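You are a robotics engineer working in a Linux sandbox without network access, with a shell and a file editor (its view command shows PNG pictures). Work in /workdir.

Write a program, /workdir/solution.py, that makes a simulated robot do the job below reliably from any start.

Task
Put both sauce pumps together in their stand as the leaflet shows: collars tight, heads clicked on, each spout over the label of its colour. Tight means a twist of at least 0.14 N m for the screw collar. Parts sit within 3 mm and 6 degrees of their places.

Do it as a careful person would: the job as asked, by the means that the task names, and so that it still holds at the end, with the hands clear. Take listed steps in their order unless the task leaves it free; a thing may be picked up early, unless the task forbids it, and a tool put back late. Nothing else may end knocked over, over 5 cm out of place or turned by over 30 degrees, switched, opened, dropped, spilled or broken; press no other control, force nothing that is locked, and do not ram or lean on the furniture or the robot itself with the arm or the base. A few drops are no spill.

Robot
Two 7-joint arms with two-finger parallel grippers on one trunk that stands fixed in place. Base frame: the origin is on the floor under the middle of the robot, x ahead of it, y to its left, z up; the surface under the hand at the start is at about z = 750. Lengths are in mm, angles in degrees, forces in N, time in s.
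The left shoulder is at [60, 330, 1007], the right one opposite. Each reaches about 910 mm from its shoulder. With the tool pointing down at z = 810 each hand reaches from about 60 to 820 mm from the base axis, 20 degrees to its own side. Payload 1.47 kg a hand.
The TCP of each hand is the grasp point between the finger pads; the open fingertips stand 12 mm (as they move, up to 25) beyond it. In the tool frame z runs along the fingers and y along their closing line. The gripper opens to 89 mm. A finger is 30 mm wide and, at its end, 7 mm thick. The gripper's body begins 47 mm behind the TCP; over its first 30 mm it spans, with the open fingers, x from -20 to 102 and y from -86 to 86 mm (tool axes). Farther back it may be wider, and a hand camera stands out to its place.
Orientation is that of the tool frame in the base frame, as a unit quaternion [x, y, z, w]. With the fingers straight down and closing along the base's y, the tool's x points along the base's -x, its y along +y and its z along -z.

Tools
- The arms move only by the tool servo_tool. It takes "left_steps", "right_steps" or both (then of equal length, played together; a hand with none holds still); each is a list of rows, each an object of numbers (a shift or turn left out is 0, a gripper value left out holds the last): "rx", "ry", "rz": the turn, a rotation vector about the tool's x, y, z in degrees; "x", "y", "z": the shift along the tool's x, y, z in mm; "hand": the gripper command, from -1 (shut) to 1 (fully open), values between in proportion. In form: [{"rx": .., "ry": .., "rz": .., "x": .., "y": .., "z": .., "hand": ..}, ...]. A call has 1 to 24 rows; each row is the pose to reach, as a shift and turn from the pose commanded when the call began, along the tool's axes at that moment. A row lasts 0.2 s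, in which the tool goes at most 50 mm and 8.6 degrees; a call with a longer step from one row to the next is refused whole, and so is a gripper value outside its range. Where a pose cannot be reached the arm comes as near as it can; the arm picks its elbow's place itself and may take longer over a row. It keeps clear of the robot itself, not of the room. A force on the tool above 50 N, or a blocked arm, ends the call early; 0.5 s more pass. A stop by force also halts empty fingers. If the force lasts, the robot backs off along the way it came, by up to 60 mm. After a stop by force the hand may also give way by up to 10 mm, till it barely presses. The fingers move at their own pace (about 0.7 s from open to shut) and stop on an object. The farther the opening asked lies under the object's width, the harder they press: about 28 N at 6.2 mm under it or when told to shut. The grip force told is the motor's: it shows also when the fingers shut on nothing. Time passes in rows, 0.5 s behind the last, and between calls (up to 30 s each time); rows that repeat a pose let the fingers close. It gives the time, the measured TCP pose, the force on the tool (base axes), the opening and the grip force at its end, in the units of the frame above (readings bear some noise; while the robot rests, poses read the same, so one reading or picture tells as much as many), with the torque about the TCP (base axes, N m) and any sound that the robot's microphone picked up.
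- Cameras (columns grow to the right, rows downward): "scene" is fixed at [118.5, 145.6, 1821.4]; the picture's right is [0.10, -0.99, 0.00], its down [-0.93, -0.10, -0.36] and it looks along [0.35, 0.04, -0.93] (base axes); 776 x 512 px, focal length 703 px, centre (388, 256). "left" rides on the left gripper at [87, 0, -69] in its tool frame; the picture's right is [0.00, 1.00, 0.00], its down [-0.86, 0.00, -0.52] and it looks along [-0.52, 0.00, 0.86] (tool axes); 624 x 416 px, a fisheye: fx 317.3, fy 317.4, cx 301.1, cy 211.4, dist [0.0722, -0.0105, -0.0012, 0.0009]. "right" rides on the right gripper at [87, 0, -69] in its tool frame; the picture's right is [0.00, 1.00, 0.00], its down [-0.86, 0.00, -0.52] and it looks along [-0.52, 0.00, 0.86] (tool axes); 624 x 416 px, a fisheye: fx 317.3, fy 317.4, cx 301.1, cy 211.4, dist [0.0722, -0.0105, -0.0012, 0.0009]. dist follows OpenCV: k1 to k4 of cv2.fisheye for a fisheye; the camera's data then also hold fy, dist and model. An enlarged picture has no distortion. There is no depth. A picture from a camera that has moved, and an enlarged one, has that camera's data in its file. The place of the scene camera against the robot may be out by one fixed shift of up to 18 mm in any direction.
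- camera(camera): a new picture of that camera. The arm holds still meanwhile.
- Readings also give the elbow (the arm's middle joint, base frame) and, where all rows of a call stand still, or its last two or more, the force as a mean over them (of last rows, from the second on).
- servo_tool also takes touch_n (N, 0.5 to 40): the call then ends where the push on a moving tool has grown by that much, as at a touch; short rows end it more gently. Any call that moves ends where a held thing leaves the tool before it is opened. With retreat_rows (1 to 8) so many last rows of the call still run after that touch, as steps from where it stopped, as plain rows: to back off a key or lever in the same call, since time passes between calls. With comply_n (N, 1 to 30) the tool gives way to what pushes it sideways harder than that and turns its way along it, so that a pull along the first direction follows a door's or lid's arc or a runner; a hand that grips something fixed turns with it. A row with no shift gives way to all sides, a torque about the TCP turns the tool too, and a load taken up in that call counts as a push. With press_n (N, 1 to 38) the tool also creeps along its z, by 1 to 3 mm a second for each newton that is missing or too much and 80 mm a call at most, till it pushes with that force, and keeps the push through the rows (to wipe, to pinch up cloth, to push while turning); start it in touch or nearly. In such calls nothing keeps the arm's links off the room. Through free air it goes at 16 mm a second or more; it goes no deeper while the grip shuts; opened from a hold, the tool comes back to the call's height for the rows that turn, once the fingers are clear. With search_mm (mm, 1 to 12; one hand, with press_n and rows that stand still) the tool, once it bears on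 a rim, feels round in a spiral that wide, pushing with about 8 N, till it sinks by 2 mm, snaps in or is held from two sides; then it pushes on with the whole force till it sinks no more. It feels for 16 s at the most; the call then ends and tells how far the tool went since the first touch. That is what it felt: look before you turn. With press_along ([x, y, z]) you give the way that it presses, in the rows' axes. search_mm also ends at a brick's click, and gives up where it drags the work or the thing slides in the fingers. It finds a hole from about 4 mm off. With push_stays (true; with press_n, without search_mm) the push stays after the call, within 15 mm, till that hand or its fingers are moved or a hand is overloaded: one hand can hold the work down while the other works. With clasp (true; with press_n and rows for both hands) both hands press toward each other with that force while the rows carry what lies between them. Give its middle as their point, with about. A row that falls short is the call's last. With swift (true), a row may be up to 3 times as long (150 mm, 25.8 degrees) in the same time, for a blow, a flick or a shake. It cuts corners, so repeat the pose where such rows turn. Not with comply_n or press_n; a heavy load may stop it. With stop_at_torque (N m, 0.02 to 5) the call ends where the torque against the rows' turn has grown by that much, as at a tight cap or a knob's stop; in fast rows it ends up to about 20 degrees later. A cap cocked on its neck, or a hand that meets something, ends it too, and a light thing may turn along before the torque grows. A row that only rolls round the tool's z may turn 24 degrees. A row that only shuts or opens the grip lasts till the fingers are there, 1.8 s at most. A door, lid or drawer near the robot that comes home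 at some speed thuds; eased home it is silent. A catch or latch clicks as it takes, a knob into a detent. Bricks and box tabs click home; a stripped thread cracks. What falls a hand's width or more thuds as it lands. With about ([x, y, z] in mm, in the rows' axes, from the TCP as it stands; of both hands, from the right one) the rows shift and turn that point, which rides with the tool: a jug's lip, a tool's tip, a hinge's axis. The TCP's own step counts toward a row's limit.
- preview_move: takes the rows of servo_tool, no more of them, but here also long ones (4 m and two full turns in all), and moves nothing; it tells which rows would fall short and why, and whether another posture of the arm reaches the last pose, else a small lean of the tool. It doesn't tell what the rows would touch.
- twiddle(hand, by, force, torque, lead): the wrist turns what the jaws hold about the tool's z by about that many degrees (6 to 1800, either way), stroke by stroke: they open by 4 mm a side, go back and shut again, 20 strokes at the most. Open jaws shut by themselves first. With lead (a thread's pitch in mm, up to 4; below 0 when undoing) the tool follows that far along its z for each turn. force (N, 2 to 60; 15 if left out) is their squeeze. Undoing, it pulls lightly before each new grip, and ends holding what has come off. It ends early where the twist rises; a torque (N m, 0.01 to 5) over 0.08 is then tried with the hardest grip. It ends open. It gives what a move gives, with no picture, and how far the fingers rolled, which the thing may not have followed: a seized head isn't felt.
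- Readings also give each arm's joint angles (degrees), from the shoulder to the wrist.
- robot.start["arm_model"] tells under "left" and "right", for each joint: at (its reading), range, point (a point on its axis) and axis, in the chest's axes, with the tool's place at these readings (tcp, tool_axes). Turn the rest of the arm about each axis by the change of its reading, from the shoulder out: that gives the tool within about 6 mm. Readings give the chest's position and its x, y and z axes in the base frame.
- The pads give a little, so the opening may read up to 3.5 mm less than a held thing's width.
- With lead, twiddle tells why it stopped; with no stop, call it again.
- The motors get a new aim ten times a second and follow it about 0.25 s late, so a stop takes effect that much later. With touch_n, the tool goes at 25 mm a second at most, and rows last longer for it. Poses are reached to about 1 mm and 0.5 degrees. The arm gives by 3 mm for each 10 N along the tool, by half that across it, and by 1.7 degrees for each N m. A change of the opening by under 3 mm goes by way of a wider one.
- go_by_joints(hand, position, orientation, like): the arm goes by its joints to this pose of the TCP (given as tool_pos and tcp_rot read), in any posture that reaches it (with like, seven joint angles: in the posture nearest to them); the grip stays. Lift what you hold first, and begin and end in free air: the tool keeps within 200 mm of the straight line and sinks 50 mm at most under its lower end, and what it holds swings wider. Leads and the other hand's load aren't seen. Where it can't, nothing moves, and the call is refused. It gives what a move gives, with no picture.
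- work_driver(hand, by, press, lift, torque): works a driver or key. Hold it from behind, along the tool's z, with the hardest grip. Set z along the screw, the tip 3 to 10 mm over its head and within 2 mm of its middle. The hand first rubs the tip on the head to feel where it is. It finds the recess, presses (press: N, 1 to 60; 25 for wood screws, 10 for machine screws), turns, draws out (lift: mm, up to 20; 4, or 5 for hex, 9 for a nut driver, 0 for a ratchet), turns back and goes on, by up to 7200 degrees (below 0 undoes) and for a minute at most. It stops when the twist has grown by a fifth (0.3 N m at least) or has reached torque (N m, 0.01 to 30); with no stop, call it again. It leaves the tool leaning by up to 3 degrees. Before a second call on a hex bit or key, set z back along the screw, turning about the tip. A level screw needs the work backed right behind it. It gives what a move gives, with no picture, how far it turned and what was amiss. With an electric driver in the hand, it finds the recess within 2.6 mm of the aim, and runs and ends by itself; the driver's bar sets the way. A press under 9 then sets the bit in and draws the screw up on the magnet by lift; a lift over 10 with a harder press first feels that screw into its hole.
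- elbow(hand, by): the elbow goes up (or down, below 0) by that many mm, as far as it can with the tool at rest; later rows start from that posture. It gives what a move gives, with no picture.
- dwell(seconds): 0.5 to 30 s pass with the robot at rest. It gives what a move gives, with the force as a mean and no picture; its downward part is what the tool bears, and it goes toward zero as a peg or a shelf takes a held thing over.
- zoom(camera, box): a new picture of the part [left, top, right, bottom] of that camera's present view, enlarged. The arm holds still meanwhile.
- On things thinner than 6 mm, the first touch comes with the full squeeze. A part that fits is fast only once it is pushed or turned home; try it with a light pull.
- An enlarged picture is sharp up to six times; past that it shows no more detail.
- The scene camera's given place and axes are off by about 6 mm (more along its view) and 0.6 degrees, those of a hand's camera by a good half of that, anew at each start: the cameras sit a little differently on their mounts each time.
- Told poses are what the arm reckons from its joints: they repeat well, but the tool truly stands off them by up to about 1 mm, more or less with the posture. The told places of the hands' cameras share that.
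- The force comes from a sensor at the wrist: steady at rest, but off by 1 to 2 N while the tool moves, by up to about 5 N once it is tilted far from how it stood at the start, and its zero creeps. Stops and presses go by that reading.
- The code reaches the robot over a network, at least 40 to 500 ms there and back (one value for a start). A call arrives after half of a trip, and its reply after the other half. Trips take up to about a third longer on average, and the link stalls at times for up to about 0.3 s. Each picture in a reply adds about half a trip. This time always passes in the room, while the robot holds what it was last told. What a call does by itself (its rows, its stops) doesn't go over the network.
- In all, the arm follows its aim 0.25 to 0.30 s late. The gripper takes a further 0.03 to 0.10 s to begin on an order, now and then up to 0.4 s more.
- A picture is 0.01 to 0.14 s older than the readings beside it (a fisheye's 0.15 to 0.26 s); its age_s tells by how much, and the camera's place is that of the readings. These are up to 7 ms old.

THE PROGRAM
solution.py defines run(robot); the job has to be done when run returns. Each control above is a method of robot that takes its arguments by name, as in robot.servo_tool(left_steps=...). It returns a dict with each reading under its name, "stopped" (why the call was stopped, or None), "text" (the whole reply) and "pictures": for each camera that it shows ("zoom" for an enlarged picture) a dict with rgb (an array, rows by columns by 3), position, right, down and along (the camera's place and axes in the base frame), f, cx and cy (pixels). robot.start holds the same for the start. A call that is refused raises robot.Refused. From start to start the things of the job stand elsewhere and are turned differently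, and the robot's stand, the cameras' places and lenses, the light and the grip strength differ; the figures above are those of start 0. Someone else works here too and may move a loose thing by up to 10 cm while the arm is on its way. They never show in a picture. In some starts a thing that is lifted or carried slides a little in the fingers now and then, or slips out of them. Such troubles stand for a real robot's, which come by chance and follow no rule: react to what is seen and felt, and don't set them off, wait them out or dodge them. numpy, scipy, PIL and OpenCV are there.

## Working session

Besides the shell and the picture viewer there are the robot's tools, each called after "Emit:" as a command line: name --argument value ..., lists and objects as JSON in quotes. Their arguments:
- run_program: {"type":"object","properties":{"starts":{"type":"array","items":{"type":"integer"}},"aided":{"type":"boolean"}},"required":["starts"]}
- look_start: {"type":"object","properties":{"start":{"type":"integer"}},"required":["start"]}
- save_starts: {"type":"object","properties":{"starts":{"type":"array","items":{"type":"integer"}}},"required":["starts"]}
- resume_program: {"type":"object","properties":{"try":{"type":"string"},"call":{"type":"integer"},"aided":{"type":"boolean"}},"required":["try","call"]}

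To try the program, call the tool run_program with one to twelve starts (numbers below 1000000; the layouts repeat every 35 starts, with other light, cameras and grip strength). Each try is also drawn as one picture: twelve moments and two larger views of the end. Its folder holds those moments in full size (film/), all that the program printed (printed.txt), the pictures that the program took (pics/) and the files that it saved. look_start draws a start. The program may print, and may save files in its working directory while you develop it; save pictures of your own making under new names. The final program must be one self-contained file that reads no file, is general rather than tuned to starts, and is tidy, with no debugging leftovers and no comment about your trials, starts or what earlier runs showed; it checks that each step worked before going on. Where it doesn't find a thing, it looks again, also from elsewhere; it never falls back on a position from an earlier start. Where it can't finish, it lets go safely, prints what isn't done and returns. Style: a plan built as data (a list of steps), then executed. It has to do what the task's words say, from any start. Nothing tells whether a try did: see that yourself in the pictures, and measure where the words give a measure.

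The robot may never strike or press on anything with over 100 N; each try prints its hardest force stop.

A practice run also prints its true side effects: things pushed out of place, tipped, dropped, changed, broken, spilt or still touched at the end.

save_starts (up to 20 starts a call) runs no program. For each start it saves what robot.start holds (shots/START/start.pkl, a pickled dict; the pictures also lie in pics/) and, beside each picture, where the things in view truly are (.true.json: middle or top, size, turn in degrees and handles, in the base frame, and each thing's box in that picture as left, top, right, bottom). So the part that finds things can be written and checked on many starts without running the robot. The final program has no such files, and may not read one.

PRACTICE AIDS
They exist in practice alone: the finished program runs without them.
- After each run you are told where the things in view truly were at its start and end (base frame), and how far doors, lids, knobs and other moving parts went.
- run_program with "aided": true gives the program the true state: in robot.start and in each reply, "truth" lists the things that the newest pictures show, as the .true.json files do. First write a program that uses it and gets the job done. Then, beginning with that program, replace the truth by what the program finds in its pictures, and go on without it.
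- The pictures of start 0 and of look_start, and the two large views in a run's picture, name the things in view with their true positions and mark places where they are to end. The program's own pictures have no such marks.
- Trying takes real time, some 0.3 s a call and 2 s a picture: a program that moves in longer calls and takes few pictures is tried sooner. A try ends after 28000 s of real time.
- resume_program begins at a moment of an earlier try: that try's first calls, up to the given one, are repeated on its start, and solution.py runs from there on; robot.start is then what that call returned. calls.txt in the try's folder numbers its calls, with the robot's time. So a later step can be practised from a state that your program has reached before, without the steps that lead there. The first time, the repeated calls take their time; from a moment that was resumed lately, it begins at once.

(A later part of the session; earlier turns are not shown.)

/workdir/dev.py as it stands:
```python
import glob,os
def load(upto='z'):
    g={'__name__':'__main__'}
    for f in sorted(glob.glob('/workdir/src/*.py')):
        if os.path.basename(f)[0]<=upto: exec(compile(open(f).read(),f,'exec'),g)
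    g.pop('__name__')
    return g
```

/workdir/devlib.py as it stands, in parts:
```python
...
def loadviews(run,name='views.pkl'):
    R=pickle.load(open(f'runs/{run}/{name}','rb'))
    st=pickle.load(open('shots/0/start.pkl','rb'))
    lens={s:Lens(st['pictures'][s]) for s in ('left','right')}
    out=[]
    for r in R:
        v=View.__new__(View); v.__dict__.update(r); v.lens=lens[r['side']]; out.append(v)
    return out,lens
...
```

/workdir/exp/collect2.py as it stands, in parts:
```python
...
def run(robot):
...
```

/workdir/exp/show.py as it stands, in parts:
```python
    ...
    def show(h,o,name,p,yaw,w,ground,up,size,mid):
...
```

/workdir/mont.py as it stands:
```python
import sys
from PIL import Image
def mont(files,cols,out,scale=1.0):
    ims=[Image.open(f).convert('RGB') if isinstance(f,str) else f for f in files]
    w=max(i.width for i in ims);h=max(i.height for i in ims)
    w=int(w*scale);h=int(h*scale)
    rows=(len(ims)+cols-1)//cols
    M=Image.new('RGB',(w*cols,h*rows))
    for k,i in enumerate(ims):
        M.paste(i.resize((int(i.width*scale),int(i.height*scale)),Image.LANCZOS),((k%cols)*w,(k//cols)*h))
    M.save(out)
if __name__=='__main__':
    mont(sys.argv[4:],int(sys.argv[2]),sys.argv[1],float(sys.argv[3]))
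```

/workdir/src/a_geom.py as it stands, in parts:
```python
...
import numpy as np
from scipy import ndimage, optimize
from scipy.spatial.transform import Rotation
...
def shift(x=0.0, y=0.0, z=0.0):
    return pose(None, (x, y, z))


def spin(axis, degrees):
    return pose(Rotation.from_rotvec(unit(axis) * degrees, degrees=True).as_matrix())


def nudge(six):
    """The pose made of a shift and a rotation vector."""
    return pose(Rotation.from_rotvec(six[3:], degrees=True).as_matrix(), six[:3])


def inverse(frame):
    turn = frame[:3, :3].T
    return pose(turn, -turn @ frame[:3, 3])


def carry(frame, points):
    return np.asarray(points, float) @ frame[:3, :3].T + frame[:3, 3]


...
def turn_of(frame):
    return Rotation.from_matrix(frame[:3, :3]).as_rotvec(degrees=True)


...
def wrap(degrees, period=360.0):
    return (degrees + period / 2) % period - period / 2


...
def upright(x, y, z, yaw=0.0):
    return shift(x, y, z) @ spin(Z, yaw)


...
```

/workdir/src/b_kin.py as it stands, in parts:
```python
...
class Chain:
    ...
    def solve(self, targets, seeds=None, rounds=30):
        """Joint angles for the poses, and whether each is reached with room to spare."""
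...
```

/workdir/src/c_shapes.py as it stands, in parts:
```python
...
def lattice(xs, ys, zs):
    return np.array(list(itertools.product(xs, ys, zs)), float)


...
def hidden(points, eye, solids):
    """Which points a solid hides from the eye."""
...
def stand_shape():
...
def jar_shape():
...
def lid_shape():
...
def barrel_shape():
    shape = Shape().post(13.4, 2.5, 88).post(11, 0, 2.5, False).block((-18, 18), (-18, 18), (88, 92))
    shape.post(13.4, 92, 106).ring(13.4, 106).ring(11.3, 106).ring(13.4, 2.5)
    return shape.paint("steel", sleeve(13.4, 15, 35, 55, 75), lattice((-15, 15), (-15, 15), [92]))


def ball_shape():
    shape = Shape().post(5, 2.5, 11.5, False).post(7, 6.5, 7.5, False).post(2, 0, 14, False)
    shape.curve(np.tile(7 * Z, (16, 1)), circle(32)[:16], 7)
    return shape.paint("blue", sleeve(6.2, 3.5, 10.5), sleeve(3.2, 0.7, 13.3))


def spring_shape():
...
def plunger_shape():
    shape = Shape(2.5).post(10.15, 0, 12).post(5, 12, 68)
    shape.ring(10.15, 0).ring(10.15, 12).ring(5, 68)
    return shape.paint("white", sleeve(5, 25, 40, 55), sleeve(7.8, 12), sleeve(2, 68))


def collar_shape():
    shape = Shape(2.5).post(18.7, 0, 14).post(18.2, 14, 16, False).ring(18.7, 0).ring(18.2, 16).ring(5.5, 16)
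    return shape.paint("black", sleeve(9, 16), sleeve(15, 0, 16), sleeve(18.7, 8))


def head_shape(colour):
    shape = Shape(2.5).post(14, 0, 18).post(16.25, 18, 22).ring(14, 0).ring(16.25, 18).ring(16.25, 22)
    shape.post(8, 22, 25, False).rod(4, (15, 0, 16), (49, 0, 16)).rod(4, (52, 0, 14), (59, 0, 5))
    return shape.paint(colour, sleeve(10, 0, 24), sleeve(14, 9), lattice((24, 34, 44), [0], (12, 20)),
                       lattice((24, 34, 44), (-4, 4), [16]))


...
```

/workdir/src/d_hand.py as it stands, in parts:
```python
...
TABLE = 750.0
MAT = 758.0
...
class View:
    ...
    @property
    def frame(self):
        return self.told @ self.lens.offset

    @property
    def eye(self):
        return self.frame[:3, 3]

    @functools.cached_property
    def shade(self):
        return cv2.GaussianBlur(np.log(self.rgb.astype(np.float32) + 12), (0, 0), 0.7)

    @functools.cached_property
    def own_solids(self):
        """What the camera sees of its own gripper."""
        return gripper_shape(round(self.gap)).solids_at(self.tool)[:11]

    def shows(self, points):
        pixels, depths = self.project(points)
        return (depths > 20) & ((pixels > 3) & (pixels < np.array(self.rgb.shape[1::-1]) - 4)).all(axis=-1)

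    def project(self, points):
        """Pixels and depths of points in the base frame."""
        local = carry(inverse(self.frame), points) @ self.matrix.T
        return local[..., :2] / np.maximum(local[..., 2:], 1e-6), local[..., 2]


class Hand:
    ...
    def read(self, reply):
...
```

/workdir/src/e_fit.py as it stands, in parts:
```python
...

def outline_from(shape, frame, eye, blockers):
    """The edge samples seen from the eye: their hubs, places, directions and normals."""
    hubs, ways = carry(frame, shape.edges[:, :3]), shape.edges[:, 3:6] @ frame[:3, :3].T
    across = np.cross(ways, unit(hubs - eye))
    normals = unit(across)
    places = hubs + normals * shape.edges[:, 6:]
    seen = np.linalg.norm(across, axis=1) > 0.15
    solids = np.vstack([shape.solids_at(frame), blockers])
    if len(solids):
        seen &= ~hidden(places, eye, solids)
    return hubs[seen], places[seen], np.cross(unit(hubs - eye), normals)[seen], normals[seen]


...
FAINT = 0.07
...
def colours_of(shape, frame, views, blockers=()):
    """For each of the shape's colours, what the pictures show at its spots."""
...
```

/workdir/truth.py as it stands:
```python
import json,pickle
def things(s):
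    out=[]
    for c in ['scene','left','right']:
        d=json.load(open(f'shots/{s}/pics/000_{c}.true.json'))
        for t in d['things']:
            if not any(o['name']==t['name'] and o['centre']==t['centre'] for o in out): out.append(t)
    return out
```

View /workdir/v/a.png

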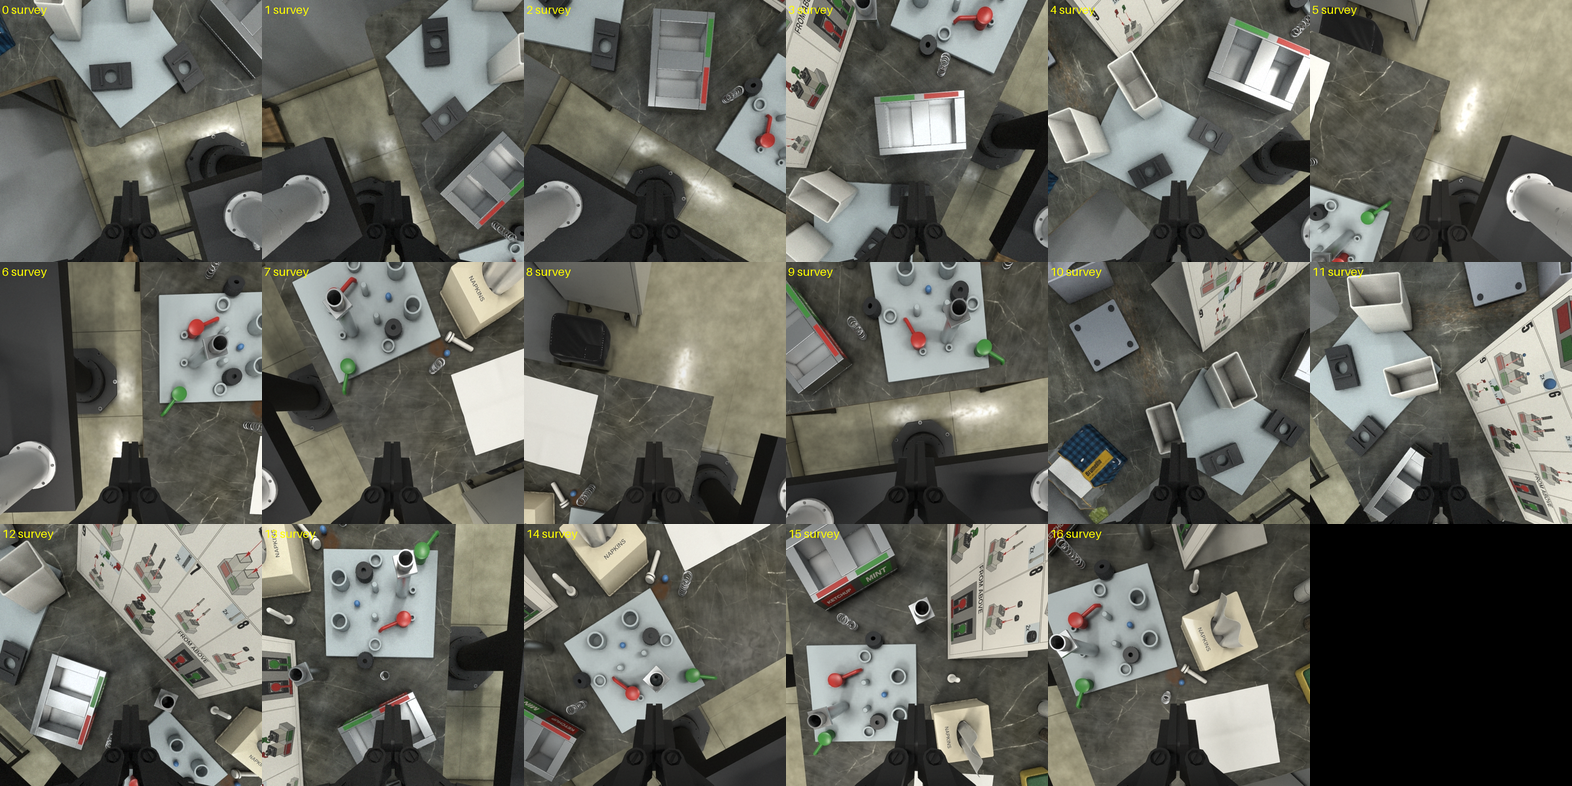

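```bash
cd /workdir && python3 - <<'EOF'
s=open('src/d_hand.py').read()
s=s.replace('''    def shows(self, points):''','''    @functools.cached_property
    def clear(self):
        """The pixels that the gripper leaves free."""
        height, width = self.rgb.shape[:2]
        pixels = lattice(np.arange(4, width, 8), np.arange(4, height, 8), [1])
        far = carry(self.frame, 300 * pixels @ np.linalg.inv(self.matrix).T)
        free = ~hidden(far, self.eye, self.own_solids).reshape(-1, len(range(4, height, 8))).T
        return cv2.resize(cv2.erode(free.astype(np.uint8), np.ones((5, 5))), (width, height))

    def plane_map(self, corner, z=TABLE):
        """From a 1 mm grid on a level plane to pixels."""
        grid = np.array([[1, 0, corner[0]], [0, 1, corner[1]], [0, 0, z], [0, 0, 1]])
        return self.matrix @ inverse(self.frame)[:3] @ grid

    def flatten(self, image, corner, size):
        """An image of this view, laid on the table at 1 mm a pixel."""
        return cv2.warpPerspective(image, self.plane_map(corner), size, flags=cv2.INTER_LINEAR | cv2.WARP_INVERSE_MAP)

    def shows(self, points):''')
open('src/d_hand.py','w').write(s)
EOF
cat > src/f_calib.py <<'EOF'


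# ---------------------------------------------------------------- the cameras' true places

def table_grain(view, corner, size):
    """The fine pattern of the table's top in a view, and where it is clear of other things."""
    grey = view.flatten(cv2.cvtColor(view.rgb, cv2.COLOR_RGB2GRAY).astype(np.float32), corner, size)
    xs, ys = np.meshgrid(corner[0] + np.arange(size[0]) - view.eye[0], corner[1] + np.arange(size[1]) - view.eye[1])
    usable = (view.flatten(view.clear, corner, size) > 0) & (np.hypot(xs, ys) < 1.1 * (view.eye[2] - TABLE))
    smooth = cv2.GaussianBlur(grey, (0, 0), 4)
    usable &= np.abs(smooth - np.percentile(smooth[usable], 30)) < 35
    grain = (cv2.GaussianBlur(grey, (0, 0), 1.2) - smooth) / (smooth + 10)
    return grain, cv2.erode(usable.astype(np.uint8), np.ones((49, 49))) > 0


def match_patch(first, second, x, y, search, half=20):
    """How far the patch round a pixel of one image lies shifted in another, or None."""
    wide = half + search
    likeness = cv2.matchTemplate(second[y - wide:y + wide + 1, x - wide:x + wide + 1],
                                 first[y - half:y + half + 1, x - half:x + half + 1], cv2.TM_CCOEFF_NORMED)
    _, best, _, (a, b) = cv2.minMaxLoc(likeness)
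    if best < 0.6 or min(a, b) < 1 or max(a, b) >= 2 * search:
        return None
    r = likeness[b - 1:b + 2, a - 1:a + 2]
    twist = (r[0, 0] + r[2, 2] - r[0, 2] - r[2, 0]) / 4
    curvature = np.array([[r[1, 0] + r[1, 2] - 2 * best, twist], [twist, r[0, 1] + r[2, 1] - 2 * best]])
    if np.linalg.eigvalsh(curvature).max() > -0.02:
        return None
    return [a - search, b - search] - np.linalg.solve(curvature, [(r[1, 2] - r[1, 0]) / 2, (r[2, 1] - r[0, 1]) / 2])


def matching_rays(views, search):
    """Pairs of views, and in each the ray to the same spot of the table."""
    eyes = np.array([view.eye[:2] for view in views])
    corner, size = eyes.min(axis=0) - 350, tuple(int(v) + 700 for v in np.ptp(eyes, axis=0))
    grains, usable = zip(*(table_grain(view, corner, size) for view in views))
    to_ray = [np.linalg.inv(view.matrix) @ view.plane_map(corner) for view in views]
    pairs, rays = [], []
    for i, j in itertools.combinations(range(len(views)), 2):
        for y, x in np.argwhere((usable[i] & usable[j])[40:-40:20, 40:-40:20]) * 20 + 40:
            found = match_patch(grains[i], grains[j], x, y, search)
            if found is not None:
                pairs.append((i, j))
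                rays.append((to_ray[i] @ (x, y, 1), to_ray[j] @ (x + found[0], y + found[1], 1)))
    return np.array(pairs), np.array(rays)


def calibrate(views):
    """Find how the views' cameras sit on their mounts, from spots of the table that two views show."""
    lenses = list({view.lens: None for view in views})
    which = np.array([lenses.index(view.lens) for view in views])
    told = np.array([view.told for view in views])

    def misses(offsets, pairs, rays):
        frames = (told @ np.array([nudge(six) for six in offsets.reshape(-1, 6)])[which])[pairs]
        ways, eyes = np.einsum("nkij,nkj->nki", frames[..., :3, :3], rays), frames[..., :3, 3]
        spots = eyes[..., :2] + ways[..., :2] * (TABLE - eyes[..., 2:]) / ways[..., 2:]
        return np.concatenate([(spots[:, 0] - spots[:, 1]).ravel(), offsets * np.tile([0.1] * 3 + [1] * 3, len(lenses))])

    for search in (16, 4):
        pairs, rays = matching_rays(views, search)
        if len(pairs) < 30:
            return False
        found = optimize.least_squares(misses, np.zeros(6 * len(lenses)), loss="soft_l1", f_scale=0.4, args=(pairs, rays))
        for lens, six in zip(lenses, found.x.reshape(-1, 6)):
            lens.offset = nudge(six)
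    return True
EOF
cat > src/g_volume.py <<'EOF'


# ---------------------------------------------------------------- level edges in space

class Volume:
    """For each cell over the table and each level direction, how well the views agree on an edge there."""

    CELL, LAYER, BINS, SPAN = 2.0, 4.0, 8, 330
    LEVELS = TABLE + LAYER * np.arange(56)

    def __init__(self, views, low, high):
        self.low = np.asarray(low, float)
        self.size = tuple(int(v) for v in (high - self.low) / self.CELL)
        flats = [(view.eye, *self.edge_planes(view)) for view in views]
        self.edges = np.zeros((len(self.LEVELS), self.BINS, *self.size[::-1]), np.uint8)
        self.witnesses = np.zeros((len(self.LEVELS), *self.size[::-1]), np.uint8)
        for k, z in enumerate(self.LEVELS):
            total = np.zeros((*self.size[::-1], self.BINS + 1), np.uint16)
            for eye, *planes in flats:
                self.add(total, eye, planes, z)
            self.witnesses[k] = np.rint(total[..., -1] / 255)
            self.edges[k] = (total[..., :-1] / np.maximum(total[..., -1:] / np.float32(255), 3)).transpose(2, 0, 1)

    def edge_planes(self, view):
        """A view's edges as seen from straight above, sorted by direction, and where it sees."""
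        corner, size = view.eye[:2] - self.SPAN, (2 * self.SPAN,) * 2
        shade = view.flatten(view.shade, corner, size)
        gx, gy = cv2.Sobel(shade, -1, 1, 0, scale=0.25), cv2.Sobel(shade, -1, 0, 1, scale=0.25)
        cos2, sin2 = (cv2.GaussianBlur(part.sum(axis=2), (0, 0), 0.7) for part in (gx * gx - gy * gy, 2 * gx * gy))
        power, normal = np.hypot(cos2, sin2), np.arctan2(sin2, cos2) / 2
        xs, ys = np.meshgrid(*(np.arange(n, dtype=np.float32) for n in size))
        ridge = np.ones(size, bool)
        for side in (-1, 1):
            ridge &= power >= cv2.remap(power, xs + side * np.cos(normal), ys + side * np.sin(normal), cv2.INTER_LINEAR)
        seen = cv2.erode(view.flatten(view.clear, corner, size), np.ones((7, 7)))
        seen &= np.hypot(xs - self.SPAN, ys - self.SPAN) < min(self.SPAN - 2, view.eye[2] - TABLE)
        strength = 255 * ridge * seen * power / (power + (2 * FAINT) ** 2)
        planes = []
        for k in range(self.BINS):
            off = np.abs(wrap(np.degrees(normal) + 90 - 180 * k / self.BINS, 180))
            plane = (strength * np.clip((30 - off) / 18, 0, 1)).astype(np.uint8)
            planes.append(cv2.GaussianBlur(cv2.dilate(plane, np.ones((3, 3))), (0, 0), 0.8))
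        return np.dstack(planes[:4]), np.dstack(planes[4:]), 255 * seen

    def add(self, total, eye, planes, z):
        scale = (eye[2] - TABLE) / (eye[2] - z)
        first = np.clip((eye[:2] - self.SPAN / scale - self.low) / self.CELL, 0, self.size).astype(int)
        last = np.clip((eye[:2] + self.SPAN / scale - self.low) / self.CELL, 0, self.size).astype(int)
        if (last > first).all():
            origin = self.SPAN + scale * (self.low + first * self.CELL - eye[:2])
            to_flat = np.column_stack([scale * self.CELL * np.eye(2), origin])
            total[first[1]:last[1], first[0]:last[0]] += np.dstack([
                cv2.warpAffine(plane, to_flat, tuple(last - first), flags=cv2.INTER_LINEAR | cv2.WARP_INVERSE_MAP)
                for plane in planes])

    @functools.cached_property
    def pooled(self):
        """The edges within a layer of each level, with a margin all round."""
        pooled = np.pad(self.edges[:36], ((0, 0), (0, 0), (64, 64), (64, 64)))
        for k in range(35):
            for other in (max(k - 1, 0), k + 1):
                np.maximum(pooled[k, :, 64:-64, 64:-64], self.edges[other], out=pooled[k, :, 64:-64, 64:-64])
        return pooled

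    def search(self, shape, frames, count):
        """The best places for a shape in any of these poses over the origin."""
        width, height = self.size
        best, winner = np.full((height, width), -1, np.float32), np.zeros((height, width), np.int16)
        for number, frame in enumerate(frames):
            _, places, ways, _ = outline_from(shape, frame, 1e5 * Z, shape.solids[:0])
            level = np.abs(np.cross(ways, Z)).sum(axis=1) > 0
            cells = np.unique(np.rint(np.column_stack([
                (places[:, 2] - TABLE) / self.LAYER, np.arctan2(ways[:, 1], ways[:, 0]) / math.pi * self.BINS,
                places[:, :2] / self.CELL + 64])[level]).astype(int), axis=0)
            cells = cells[np.random.default_rng(0).permutation(len(cells))[:70]]
            total = np.zeros((height, width), np.uint16)
            for layer, way, x, y in cells:
                total += self.pooled[min(max(layer, 0), 34), way % self.BINS, y:y + height, x:x + width]
            score = total.astype(np.float32)
            score = (score - cv2.blur(score, (15, 15))) / (255 * len(cells))
            winner[score > best] = number
            best = np.maximum(best, score)
        peaks = np.argwhere(best == cv2.dilate(best, np.ones((7, 7))))
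        peaks = peaks[np.argsort(-best[tuple(peaks.T)])[:count]]
        return [(best[y, x], shift(*(self.low + self.CELL * np.array([x, y]))) @ frames[winner[y, x]]) for y, x in peaks]
EOF
python3 - <<'EOF'
s=open('/workdir/src/g_volume.py').read()
s=s.replace('''            _, places, ways, _ = outline_from(shape, frame, 1e5 * Z, shape.solids[:0])
            level = np.abs(np.cross(ways, Z)).sum(axis=1) > 0
''','''            _, places, ways, _ = outline_from(shape, frame, 1e5 * Z, shape.solids[:0], steepest=0.75)
''').replace("/ self.CELL + 64])[level])","/ self.CELL + 64]))")
open('/workdir/src/g_volume.py','w').write(s)
s=open('/workdir/src/e_fit.py').read()
s=s.replace("def outline_from(shape, frame, eye, blockers):","def outline_from(shape, frame, eye, blockers, steepest=0.15):").replace("axis=1) > 0.15","axis=1) > steepest")
open('/workdir/src/e_fit.py','w').write(s)
EOF
cat >> devlib.py <<'EOF'
from truth import things
NAMES={'pump stand':'stand','sauce jar':'jar','jar lid':'lid','pump barrel':'barrel','valve ball':'ball','pump spring':'spring','pump plunger':'plunger','screw collar':'collar','red pump head':'red head','green pump head':'green head'}
def dataset(run):
    V,lens=loadviews(run); V=[v for v in V if v.tag=='survey']
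    f=f'runs/{run}/off.pkl'
    if not os.path.exists(f):
        t0=time.time(); ok=calibrate(V); print('calib',ok,time.time()-t0,[(l.offset[:3,3],turn_of(l.offset)) for l in lens.values()])
        pickle.dump({s:l.offset for s,l in lens.items()},open(f,'wb'))
    for s,o in pickle.load(open(f,'rb')).items(): lens[s].offset=o
    T=things(int(run.split('start')[1])%35)
    if os.path.exists(f'runs/{run}/truth.pkl'):
        for t in pickle.load(open(f'runs/{run}/truth.pkl','rb')):
            if not any(o['name']==t['name'] and np.linalg.norm(np.subtract(o['centre'],t['centre']))<8 for o in T): T.append(t)
    return V,[dict(t,name=NAMES[t['name']]) for t in T if t['name'] in NAMES],T
EOF
cat > t_vol.py <<'EOF'
from devlib import *
V,T,ALL=dataset(sys.argv[1]); print([t['name'] for t in ALL if t['name'] not in NAMES])
E=np.array([v.eye[:2] for v in V]); t0=time.time()
vol=Volume(V,E.min(0)-[60,160],E.max(0)+200); print('vol',time.time()-t0,vol.edges.shape)
m=vol.edges.max(1); z=m.argmax(0); s=m.max(0)
hsv=np.dstack([(z*3).astype('u1'),np.full_like(s,255),np.clip((s.astype(int)-60)*2,0,255).astype('u1')])
cv2.imwrite('v/a.png',cv2.resize(cv2.cvtColor(hsv,cv2.COLOR_HSV2BGR).transpose(1,0,2)[::-1,::-1],None,fx=2,fy=2,interpolation=cv2.INTER_NEAREST))
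def rest(sh,turn,yaws):
    f=turn@shift(*-sh.middle); f=shift(0,0,754-carry(f,sh.skin)[:,2].min())@f
    return [spin(Z,a)@f for a in yaws]
I=np.eye(4); L=spin(Y,90)
S={'stand':(stand_shape(),[(I,range(0,360,3))]),'jar':(jar_shape(),[(I,range(0,180,5))]),'lid':(lid_shape(),[(I,range(0,180,5))]),'barrel':(barrel_shape(),[(I,range(0,90,10)),(spin(Y,87),range(0,360,5))]),'ball':(ball_shape(),[(I,[0])]),
'spring':(spring_shape(),[(I,range(0,360,60)),(L,range(0,180,6))]),'plunger':(plunger_shape(),[(I,[0]),(spin(Y,95),range(0,360,8))]),'collar':(collar_shape(),[(I,[0])]),'red head':(head_shape('red'),[(I,range(0,360,8))])}
for n,(sh,rs) in S.items():
  for turn,yaws in rs:
    t0=time.time(); out=vol.search(sh,rest(sh,turn,yaws),10); 
    print(n,'%.1fs'%(time.time()-t0),' '.join('%.2f%s'%(s,'*' if any(t['name'][-4:]==n[-4:] and np.linalg.norm(carry(f,sh.middle)[:2]-t['centre'][:2])<10 for t in T) else '') for s,f in out))
EOF
python3 t_vol.py 015_start35
```

```text
calib True 5.539047956466675 [(array([ 0.34, -0.36, -5.91]), array([ 0.33, -0.31,  0.4 ])), (array([ 0.42,  0.2 , -2.15]), array([ 0.02, -0.16, -0.14]))]
[]
vol 4.962535381317139 (56, 8, 702, 296)
stand 0.8s 0.35* 0.24 0.22 0.21 0.20 0.18 0.18 0.17 0.17 0.16
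jar 0.2s 0.36* 0.30* 0.20 0.20 0.18 0.17 0.16 0.16 0.15 0.15
lid 0.2s 0.32* 0.30* 0.15 0.15 0.14 0.14 0.14 0.14 0.14 0.14
barrel 0.1s 0.41* 0.28* 0.15 0.14 0.14 0.13 0.13 0.13 0.13 0.13
barrel 0.4s 0.19 0.18 0.18 0.17 0.17 0.16 0.16 0.16 0.16 0.15
ball 0.0s 0.61* 0.51* 0.43 0.33 0.32 0.30 0.28 0.28 0.26 0.26
spring 0.0s 0.37* 0.35* 0.15 0.14 0.14 0.14 0.13 0.13 0.13 0.13
spring 0.1s 0.16 0.16 0.15 0.15 0.14 0.14* 0.14 0.14 0.14 0.13
plunger 0.0s 0.42* 0.38 0.37 0.29 0.28 0.23 0.18 0.17 0.15 0.15
plunger 0.2s 0.42* 0.20 0.19 0.18 0.17 0.17 0.17 0.16 0.16 0.16
collar 0.0s 0.38* 0.27* 0.27 0.26 0.21 0.16 0.16 0.14 0.13 0.12
red head 0.2s 0.46* 0.36 0.36 0.35 0.35 0.35 0.35 0.34 0.33 0.33
```

View /workdir/v/a.png

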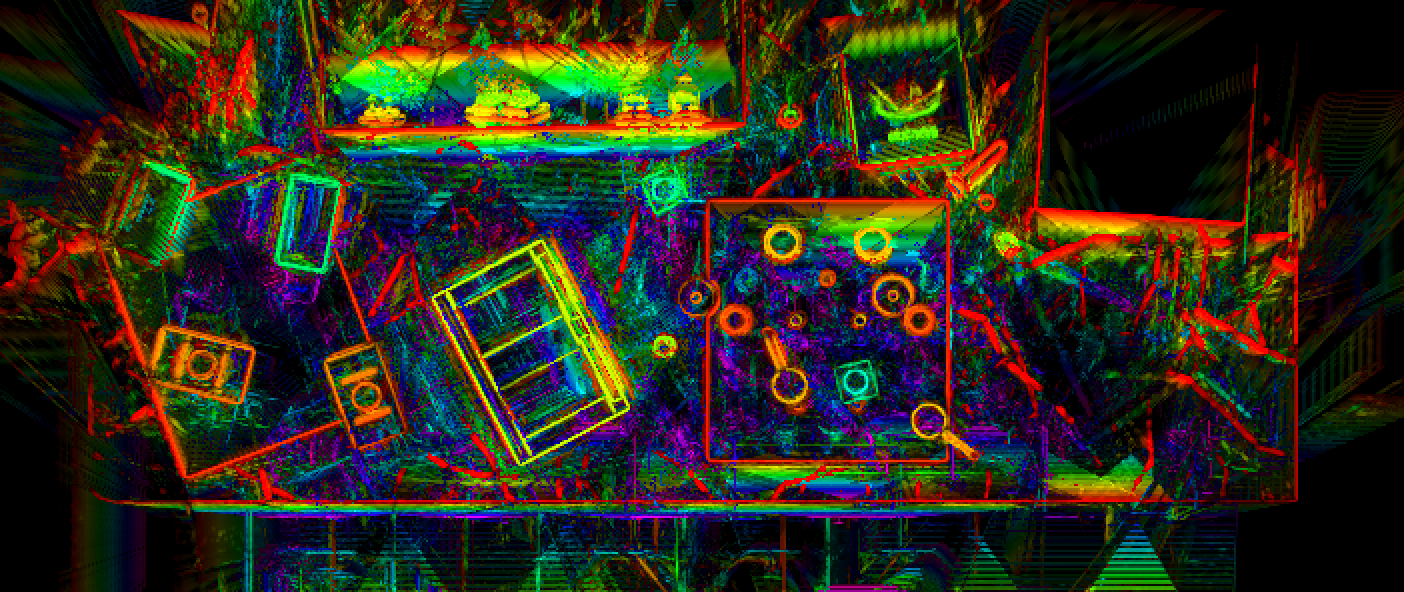

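```bash
cd /workdir && cat > src/g_volume.py <<'EOF'


# ---------------------------------------------------------------- level edges in space

class FlatEdges:
    """A view's edges as seen from straight above, at 1 mm a pixel on the table."""

    SPAN, BINS = 330, 8

    def __init__(self, view):
        self.eye = view.eye
        corner, size = view.eye[:2] - self.SPAN, (2 * self.SPAN,) * 2
        shade = view.flatten(view.shade, corner, size)
        gx, gy = cv2.Sobel(shade, -1, 1, 0, scale=0.25), cv2.Sobel(shade, -1, 0, 1, scale=0.25)
        cos2, sin2 = (cv2.GaussianBlur(part.sum(axis=2), (0, 0), 0.7) for part in (gx * gx - gy * gy, 2 * gx * gy))
        power, normal = np.hypot(cos2, sin2), np.arctan2(sin2, cos2) / 2
        xs, ys = np.meshgrid(*(np.arange(n, dtype=np.float32) for n in size))
        seen = cv2.erode(view.flatten(view.clear, corner, size), np.ones((7, 7)))
        seen &= np.hypot(xs - self.SPAN, ys - self.SPAN) < min(self.SPAN - 2, 1.1 * (view.eye[2] - TABLE))
        strength = seen * power / (power + (2 * FAINT) ** 2)
        for side in (-1, 1):
            strength *= power >= cv2.remap(power, xs + side * np.cos(normal), ys + side * np.sin(normal), cv2.INTER_LINEAR)
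        way = (normal / math.pi + 0.5) * self.BINS
        planes = [(255 * strength * np.clip(1.67 - 1.25 * np.abs(wrap(way - k, self.BINS)), 0, 1)).astype(np.uint8)
                  for k in range(self.BINS)]
        planes = [cv2.GaussianBlur(cv2.dilate(plane, np.ones((3, 3))), (0, 0), 0.8) for plane in planes]
        self.planes = np.dstack(planes[:4]), np.dstack(planes[4:]), 255 * seen
        strong = strength > 0.4
        self.spots = np.column_stack([xs[strong], ys[strong]]) - self.SPAN
        self.ways = np.rint(way[strong]).astype(int) % self.BINS

    def scale(self, z):
        """How much larger than on the table things look at this height."""
        return (self.eye[2] - TABLE) / (self.eye[2] - z)


class Volume:
    """For each cell over the table and each level direction, how well the views agree on an edge there."""

    CELL, LAYER, RIM = 2.0, 4.0, 64
    LEVELS = TABLE + LAYER * np.arange(52)

    def __init__(self, views, low, high):
        self.low = np.asarray(low, float)
        self.size = tuple(int(v) for v in (high - self.low) / self.CELL)
        self.flats = [FlatEdges(view) for view in views]
        self.edges = np.zeros((len(self.LEVELS), FlatEdges.BINS, *self.size[::-1]), np.uint8)
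        for k, z in enumerate(self.LEVELS):
            total = np.zeros((*self.size[::-1], FlatEdges.BINS + 1), np.uint16)
            for flat in self.flats:
                self.add(total, flat, z)
            self.edges[k] = (total[..., :-1] / np.maximum(total[..., -1:] / np.float32(255), 3)).transpose(2, 0, 1)
        self.pooled = np.pad(self.edges[:36], ((0, 0), (0, 0), (self.RIM,) * 2, (self.RIM,) * 2))
        inner = self.pooled[..., self.RIM:-self.RIM, self.RIM:-self.RIM]
        np.maximum(inner, self.edges[1:37], out=inner)
        np.maximum(inner[1:], self.edges[:35], out=inner[1:])

    def add(self, total, flat, z):
        scale = flat.scale(z)
        first, last = (np.clip((flat.eye[:2] + side * flat.SPAN / scale - self.low) / self.CELL, 0, self.size).astype(int)
                       for side in (-1, 1))
        if (last > first).all():
            origin = flat.SPAN + scale * (self.low + first * self.CELL - flat.eye[:2])
            to_flat = np.column_stack([scale * self.CELL * np.eye(2), origin])
            total[first[1]:last[1], first[0]:last[0]] += np.dstack([
                cv2.warpAffine(plane, to_flat, tuple(last - first), flags=cv2.INTER_LINEAR | cv2.WARP_INVERSE_MAP)
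                for plane in flat.planes])

    def search(self, shape, frames, count):
        """The best places for a shape in any of these poses over the origin."""
        width, height = self.size
        best, winner = np.full((height, width), -1, np.float32), np.zeros((height, width), np.int16)
        for number, frame in enumerate(frames):
            _, places, ways, _ = outline_from(shape, frame, 1e5 * Z, shape.solids[:0], steepest=0.75)
            cells = np.unique(np.rint(np.column_stack([
                np.clip((places[:, 2] - TABLE) / self.LAYER, 0, len(self.pooled) - 1),
                np.arctan2(ways[:, 1], ways[:, 0]) / math.pi * FlatEdges.BINS,
                places[:, :2] / self.CELL + self.RIM])).astype(int), axis=0)
            cells = cells[np.random.default_rng(0).permutation(len(cells))[:80]]
            total = np.zeros((height, width), np.uint16)
            for layer, way, x, y in cells:
                total += self.pooled[layer, way % FlatEdges.BINS, y:y + height, x:x + width]
            score = total.astype(np.float32)
            score = (score - cv2.blur(score, (15, 15))) / (255 * len(cells))
            winner[score > best] = number
            best = np.maximum(best, score)
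        peaks = np.argwhere(best == cv2.dilate(best, np.ones((7, 7))))
        peaks = peaks[np.argsort(-best[tuple(peaks.T)])[:count]]
        return [shift(*(self.low + self.CELL * np.array([x, y]))) @ frames[winner[y, x]] for y, x in peaks]

    def cloud(self):
        """The points above the mats at which several views place an edge, and at no other height."""
        votes = []
        layers = np.arange(len(self.LEVELS))
        for flat in self.flats:
            places = flat.eye[:2] + flat.spots[:, None] / flat.scale(self.LEVELS)[:, None]
            x, y = np.clip(np.rint((places - self.low) / self.CELL).astype(int), 0, np.array(self.size) - 1).T
            support = self.edges[layers[:, None], flat.ways, y, x].T.astype(int)
            best = support.argmax(axis=1)
            rival = np.where(np.abs(layers - best[:, None]) > 4, support, 0).max(axis=1)
            sure = (support.max(axis=1) > np.maximum(90, rival + 15)) & (best > 3)
            points = np.column_stack([places[sure, best[sure]], self.LEVELS[best[sure]]])
            votes.append(np.unique(np.rint(points / self.LAYER), axis=0))
        cells, count = np.unique(np.vstack(votes), axis=0, return_counts=True)
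        points = cells[count >= 2] * self.LAYER
        company = spatial.KDTree(points).query_ball_point(points, 9, return_length=True)
        return points[company >= 5]
EOF
sed -i 's/from scipy import ndimage, optimize/from scipy import ndimage, optimize, spatial/' src/a_geom.py
cat > t_cloud.py <<'EOF'
from devlib import *
ims=[]
for run in sys.argv[1:]:
    V,T,ALL=dataset(run)
    E=np.array([v.eye[:2] for v in V]); t0=time.time()
    vol=Volume(V,E.min(0)-[60,160],E.max(0)+200); t1=time.time(); P=vol.cloud(); print('vol',t1-t0,time.time()-t1,len(P))
    size=tuple(2*np.array(vol.size))
    st=[]
    for v in V:
        f=v.flatten(v.rgb,vol.low,size).astype('f4'); f[v.flatten(v.clear,vol.low,size)==0]=np.nan; st.append(f[::2,::2])
    im=np.nan_to_num(np.nanmedian(st,0)*.6).astype('u1')
    for p in P[np.argsort(P[:,2])]:
        c=cv2.cvtColor(np.uint8([[[min(150,(p[2]-750)*.75),255,255]]]),cv2.COLOR_HSV2RGB)[0,0]
        x,y=((p[:2]-vol.low)/2).astype(int); im[y:y+2,x:x+2]=c
    ims.append(Image.fromarray(im.transpose(1,0,2)[::-1,::-1].copy()))
mont(ims,2,'v/a.png',1.05)
EOF
python3 t_cloud.py 015_start35 015_start55 007_start14 007_start2 2>&1 | grep -v -i warn
```

```text
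  im=np.nan_to_num(np.nanmedian(st,0)*.6).astype('u1')
vol 5.647991895675659 1.2480928897857666 4038
calib True 7.113081932067871 [(array([-1.72,  1.13,  1.53]), array([0.22, 0.11, 0.08])), (array([-1.81,  1.72, -0.25]), array([-0.02, -0.2 ,  0.08]))]
vol 6.1311821937561035 1.243837833404541 4254
calib True 4.110190153121948 [(array([-3.51, -3.  , -3.89]), array([-0.41, -0.13, -0.07])), (array([-1.19,  3.27, -4.98]), array([-0.1 , -0.12,  0.1 ]))]
vol 3.4505510330200195 0.5498766899108887 2326
calib True 4.695744752883911 [(array([ 2.06, -0.56,  4.1 ]), array([-0.08, -0.22, -0.22])), (array([-0.37,  1.42, -4.49]), array([ 0.11, -0.03, -0.23]))]
vol 4.087780475616455 0.6230823993682861 2618
```

View /workdir/v/a.png

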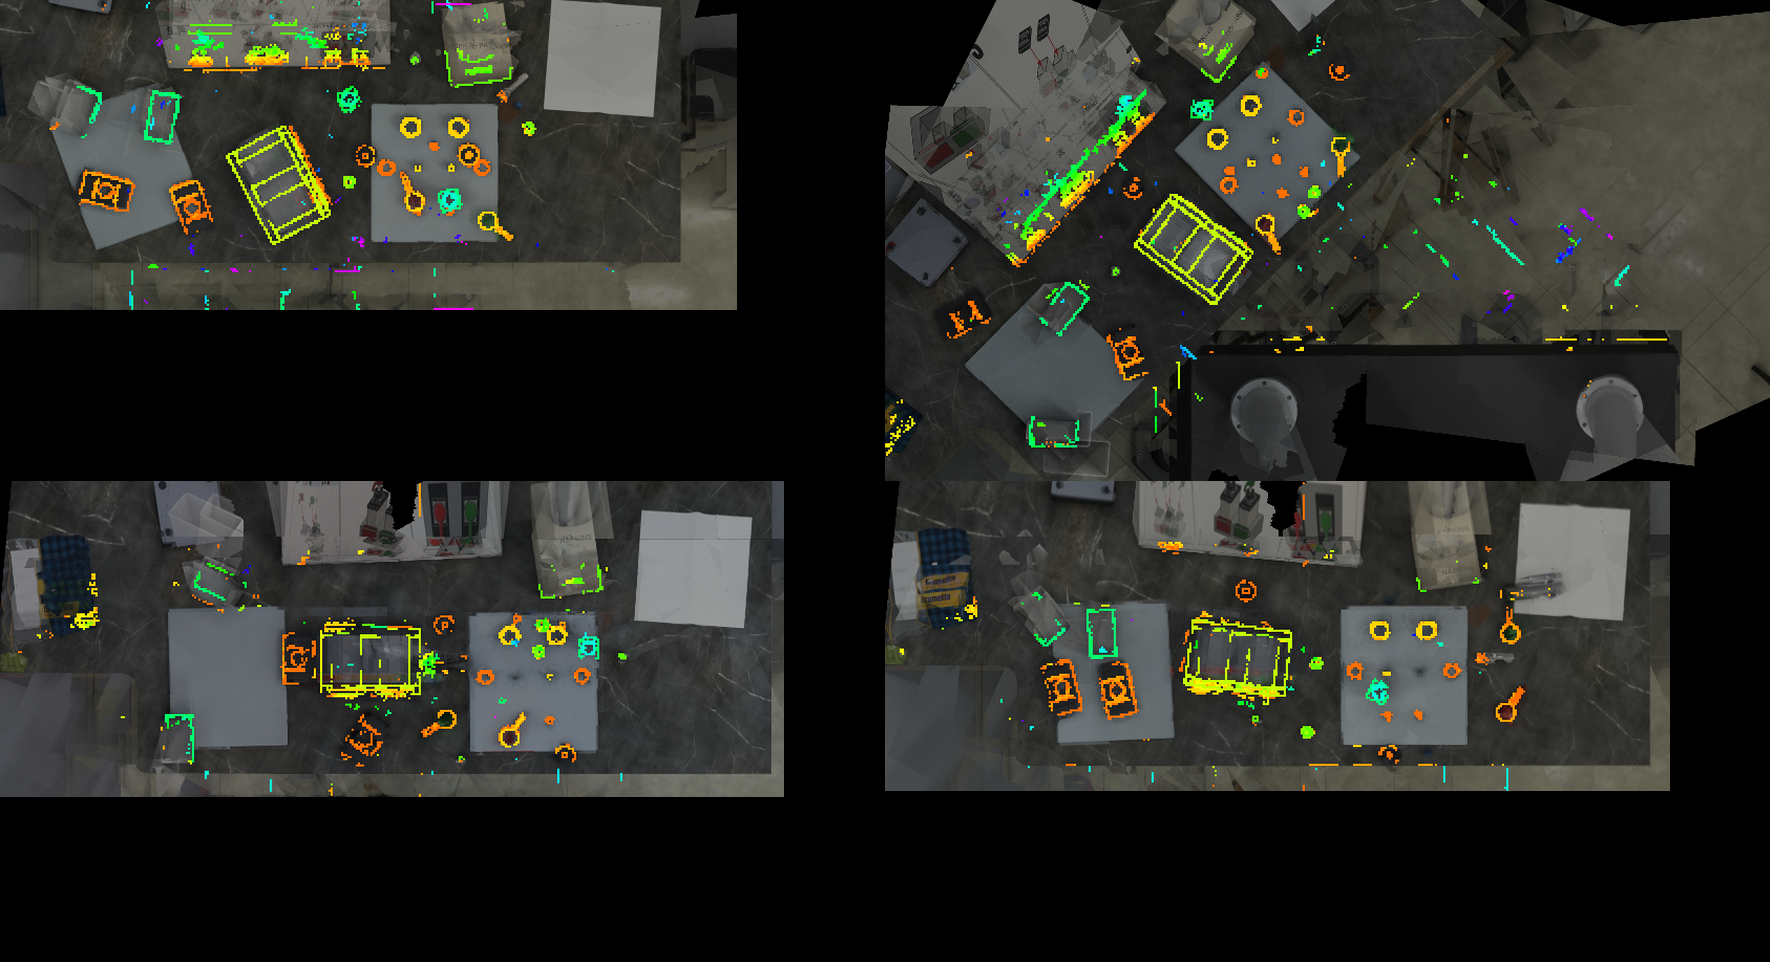

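```bash
cd /workdir
cat > src/h_find.py <<'EOF'


# ---------------------------------------------------------------- the parts, and finding them

def tilts(axis, *degrees):
    return [spin(axis, value) for value in degrees]


@dataclass(eq=False)
class Kind:
    name: str
    shape: Shape
    period: float  # the turn about its axis that leaves it looking the same; 0 for any
    likely: list  # groups of ways in which it may rest
    unlikely: list
    clear: float  # the score from which a fit is believed
    count: int = 2

    def guesses(self, rests):
        """Its poses over the origin, in these ways of resting and all round."""
        frames = []
        for rest in rests:
            frame = rest @ shift(*-self.shape.middle)
            skin = carry(frame, self.shape.skin)
            step = max(3.0, 290 / np.linalg.norm(skin[:, :2], axis=1).max())
            period = (self.period or 1) if abs(rest[2, 2]) > 0.999 else 360
            frames += [upright(0, 0, (TABLE + MAT) / 2 - skin[:, 2].min(), yaw) @ frame for yaw in np.arange(0, period, step)]
        return frames


LEVEL, OVERTURNED = [np.eye(4)], tilts(X, 180)
LEANING = [tilts(Y, 15, 30), tilts(Y, 45, 60, 75), tilts(Y, 105, 120)]
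KINDS = {kind.name: kind for kind in (
    Kind("stand", stand_shape(), 360, [LEVEL], [], 0.3, 1),
    Kind("jar", jar_shape(), 180, [LEVEL + tilts(X, 7) + tilts(Y, 11)], [tilts(X, 90), tilts(Y, 90), OVERTURNED], 0.25),
    Kind("lid", lid_shape(), 180, [LEVEL + tilts(X, 8) + tilts(Y, 13)], [OVERTURNED, tilts(X, 20, 35), tilts(Y, 25, 40)], 0.25),
    Kind("barrel", barrel_shape(), 90, [LEVEL, tilts(Y, 87)], LEANING + [OVERTURNED], 0.2),
    Kind("ball", ball_shape(), 0, [LEVEL], [[shift(z=0)]], 0.3),
    Kind("spring", spring_shape(), 360, [LEVEL, tilts(Y, 90)], LEANING[:2], 0.15),
    Kind("plunger", plunger_shape(), 0, [LEVEL, tilts(Y, 92)], LEANING, 0.3),
    Kind("collar", collar_shape(), 0, [LEVEL + tilts(Y, 17)], [OVERTURNED, tilts(Y, 40, 65, 90)], 0.25),
    *(Kind(f"{colour} head", head_shape(colour), 360, [LEVEL, tilts(X, -80, 80)], [OVERTURNED, tilts(X, -40, 40)], 0.25, 1)
      for colour in ("red", "green")))}
EOF
cat > t_det0.py <<'EOF'
from devlib import *
for run in sys.argv[1:]:
    V,T,ALL=dataset(run)
    E=np.array([v.eye[:2] for v in V]); vol=Volume(V,E.min(0)-[60,160],E.max(0)+220)
    print(run)
    for n,k in KINDS.items():
      res=[]
      for rests in k.likely:
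        for f in vol.search(k.shape,k.guesses(rests),5):
            p=carry(f,k.shape.middle)
            near=sorted([v for v in V if v.shows(p[None])[0] and not hidden(p[None],v.eye,v.own_solids)[0]],key=lambda v:np.linalg.norm(v.eye-p))[:5]
            try: g,s=max((fit(k.shape,f@spin(Z,a),near,[2,2,4,5,5,5]) for a in ((0,120,240) if n=='spring' else (0,))),key=lambda r:r[1])
            except Trouble: continue
            p=carry(g,k.shape.middle)
            tr=any(t['name']==n and np.linalg.norm(p[:2]-t['centre'][:2])<6 for t in T)
            c=list(colours_of(k.shape,g,near).values())[0]
            if len(c): res.append((s,tr,np.median(c,0)))
      res.sort(key=lambda r:-r[0])
      print(' ',n,' '.join('%.2f%s(%d,%d,%d)'%(s,'*' if tr else '',*c) for s,tr,c in res[:5]))
EOF
time python3 t_det0.py 015_start35 015_start55 007_start14 2>&1 | grep -v -i warn
```

```text
  tries = SCATTER * slack * np.minimum(1, 0.6 * self.HALF * self.step.min() / (slack * np.abs(levers).max(axis=0)))
015_start35
  stand 0.50*(181,186,188) 0.38(191,88,84) 0.34(132,136,134) 0.27(184,189,191) 0.20(142,147,147)
  jar 0.46*(212,213,205) 0.44*(204,204,197) 0.15(143,142,134) 0.14(166,173,167) 0.14(178,182,173)
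  lid 0.50*(59,62,63) 0.49*(76,79,79) 0.17(69,70,70) 0.15(63,65,64) 0.11(169,179,178)
  barrel 0.43*(124,129,130) 0.29*(54,55,49) 0.21(236,234,226) 0.17(236,233,226) 0.15(234,233,225)
  ball 0.81*(72,95,123) 0.64*(85,120,151) 0.58(56,58,61) 0.35(110,116,116) 0.17(73,74,70)
  spring 0.17*(103,105,103) 0.16*(104,103,100) 0.07(100,55,52) 0.05(144,152,151) 0.04(60,93,55)
  plunger 0.60*(147,144,134) 0.53*(177,176,169) 0.22(225,224,217) 0.18(237,235,227) 0.18(237,236,228)
  collar 0.50*(71,72,72) 0.48*(52,54,56) 0.19(88,93,94) 0.19(88,93,92) 0.19(183,74,70)
  red head 0.67(73,140,70) 0.54*(179,71,67) 0.18(124,124,113) 0.18(98,91,83) 0.18(94,92,79)
  green head 0.67(73,140,70) 0.54(179,71,67) 0.18(124,124,113) 0.18(98,91,83) 0.18(94,92,79)
015_start55
  stand 0.63*(158,57,56) 0.40(164,80,79) 0.32(120,125,130) 0.28(163,167,173) 0.27(69,58,56)
  jar 0.57*(176,179,176) 0.24(86,93,98) 0.22*(147,149,147) 0.20(127,129,127) 0.10(29,31,31)
  lid 0.57*(35,37,40) 0.52*(52,53,55) 0.11(22,23,21) 0.11(139,150,156) 0.09(124,136,140)
  barrel 0.55*(59,61,58) 0.54*(44,46,42) 0.16(97,104,113) 0.15(80,81,79) 0.11(35,37,38)
  ball 0.78*(62,93,127) 0.74*(62,88,116) 0.42(137,148,152) 0.34(75,82,86) 0.33(31,48,36)
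  spring 0.20*(89,95,98) 0.18*(91,96,98) 0.07(93,102,106) 0.06(128,139,144) 0.05(52,54,53)
  plunger 0.65*(126,128,125) 0.47*(151,155,151) 0.24(75,76,74) 0.20(141,142,138) 0.17(46,48,47)
  collar 0.65*(51,54,56) 0.58*(44,46,48) 0.23(63,69,71) 0.20(63,71,74) 0.19(137,57,56)
  red head 0.64*(136,51,50) 0.63(60,122,61) 0.37(64,127,65) 0.24(28,29,26) 0.23(28,29,27)
  green head 0.64(136,51,50) 0.63(60,122,61) 0.37(64,127,65) 0.24(28,29,26) 0.23(28,29,27)
007_start14
  stand 0.43*(164,61,62) 0.31(164,64,64) 0.30(146,150,159) 0.28(162,63,65) 0.21(74,77,82)
  jar 0.44*(199,197,199) 0.37*(191,190,192) 0.29*(189,190,192) 0.20(107,108,105) 0.17(139,138,140)
  lid 0.43*(52,52,57) 0.36*(58,61,65) 0.19(156,157,144) 0.09(76,79,79) 0.09(75,79,80)
  barrel 0.49*(108,121,133) 0.17(131,134,122) 0.15(167,176,186) 0.15(81,80,79) 0.15(80,80,79)
  ball 0.54*(74,110,155) 0.41(111,126,138) 0.32(102,115,127) 0.25(140,143,146) 0.23*(59,80,90)
  spring 0.15*(121,132,142) 0.14*(106,113,119) 0.07(123,128,127) 0.04(62,67,72) 0.03(124,138,150)
  plunger 0.57*(180,186,190) 0.48*(177,183,186) 0.22(110,114,115) 0.21(76,80,80) 0.20(80,84,84)
  collar 0.46*(62,67,73) 0.43*(68,73,80) 0.19(76,86,94) 0.15(172,70,72) 0.14(67,135,70)
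  red head 0.50*(171,66,66) 0.45(65,133,68) 0.32(65,126,68) 0.31(58,68,63) 0.31(72,95,79)
  green head 0.50(171,66,66) 0.45(65,133,68) 0.32(65,126,68) 0.31(58,68,63) 0.31(72,95,79)
real	1m10.990s
user	1m33.462s
sys	0m1.668s
```

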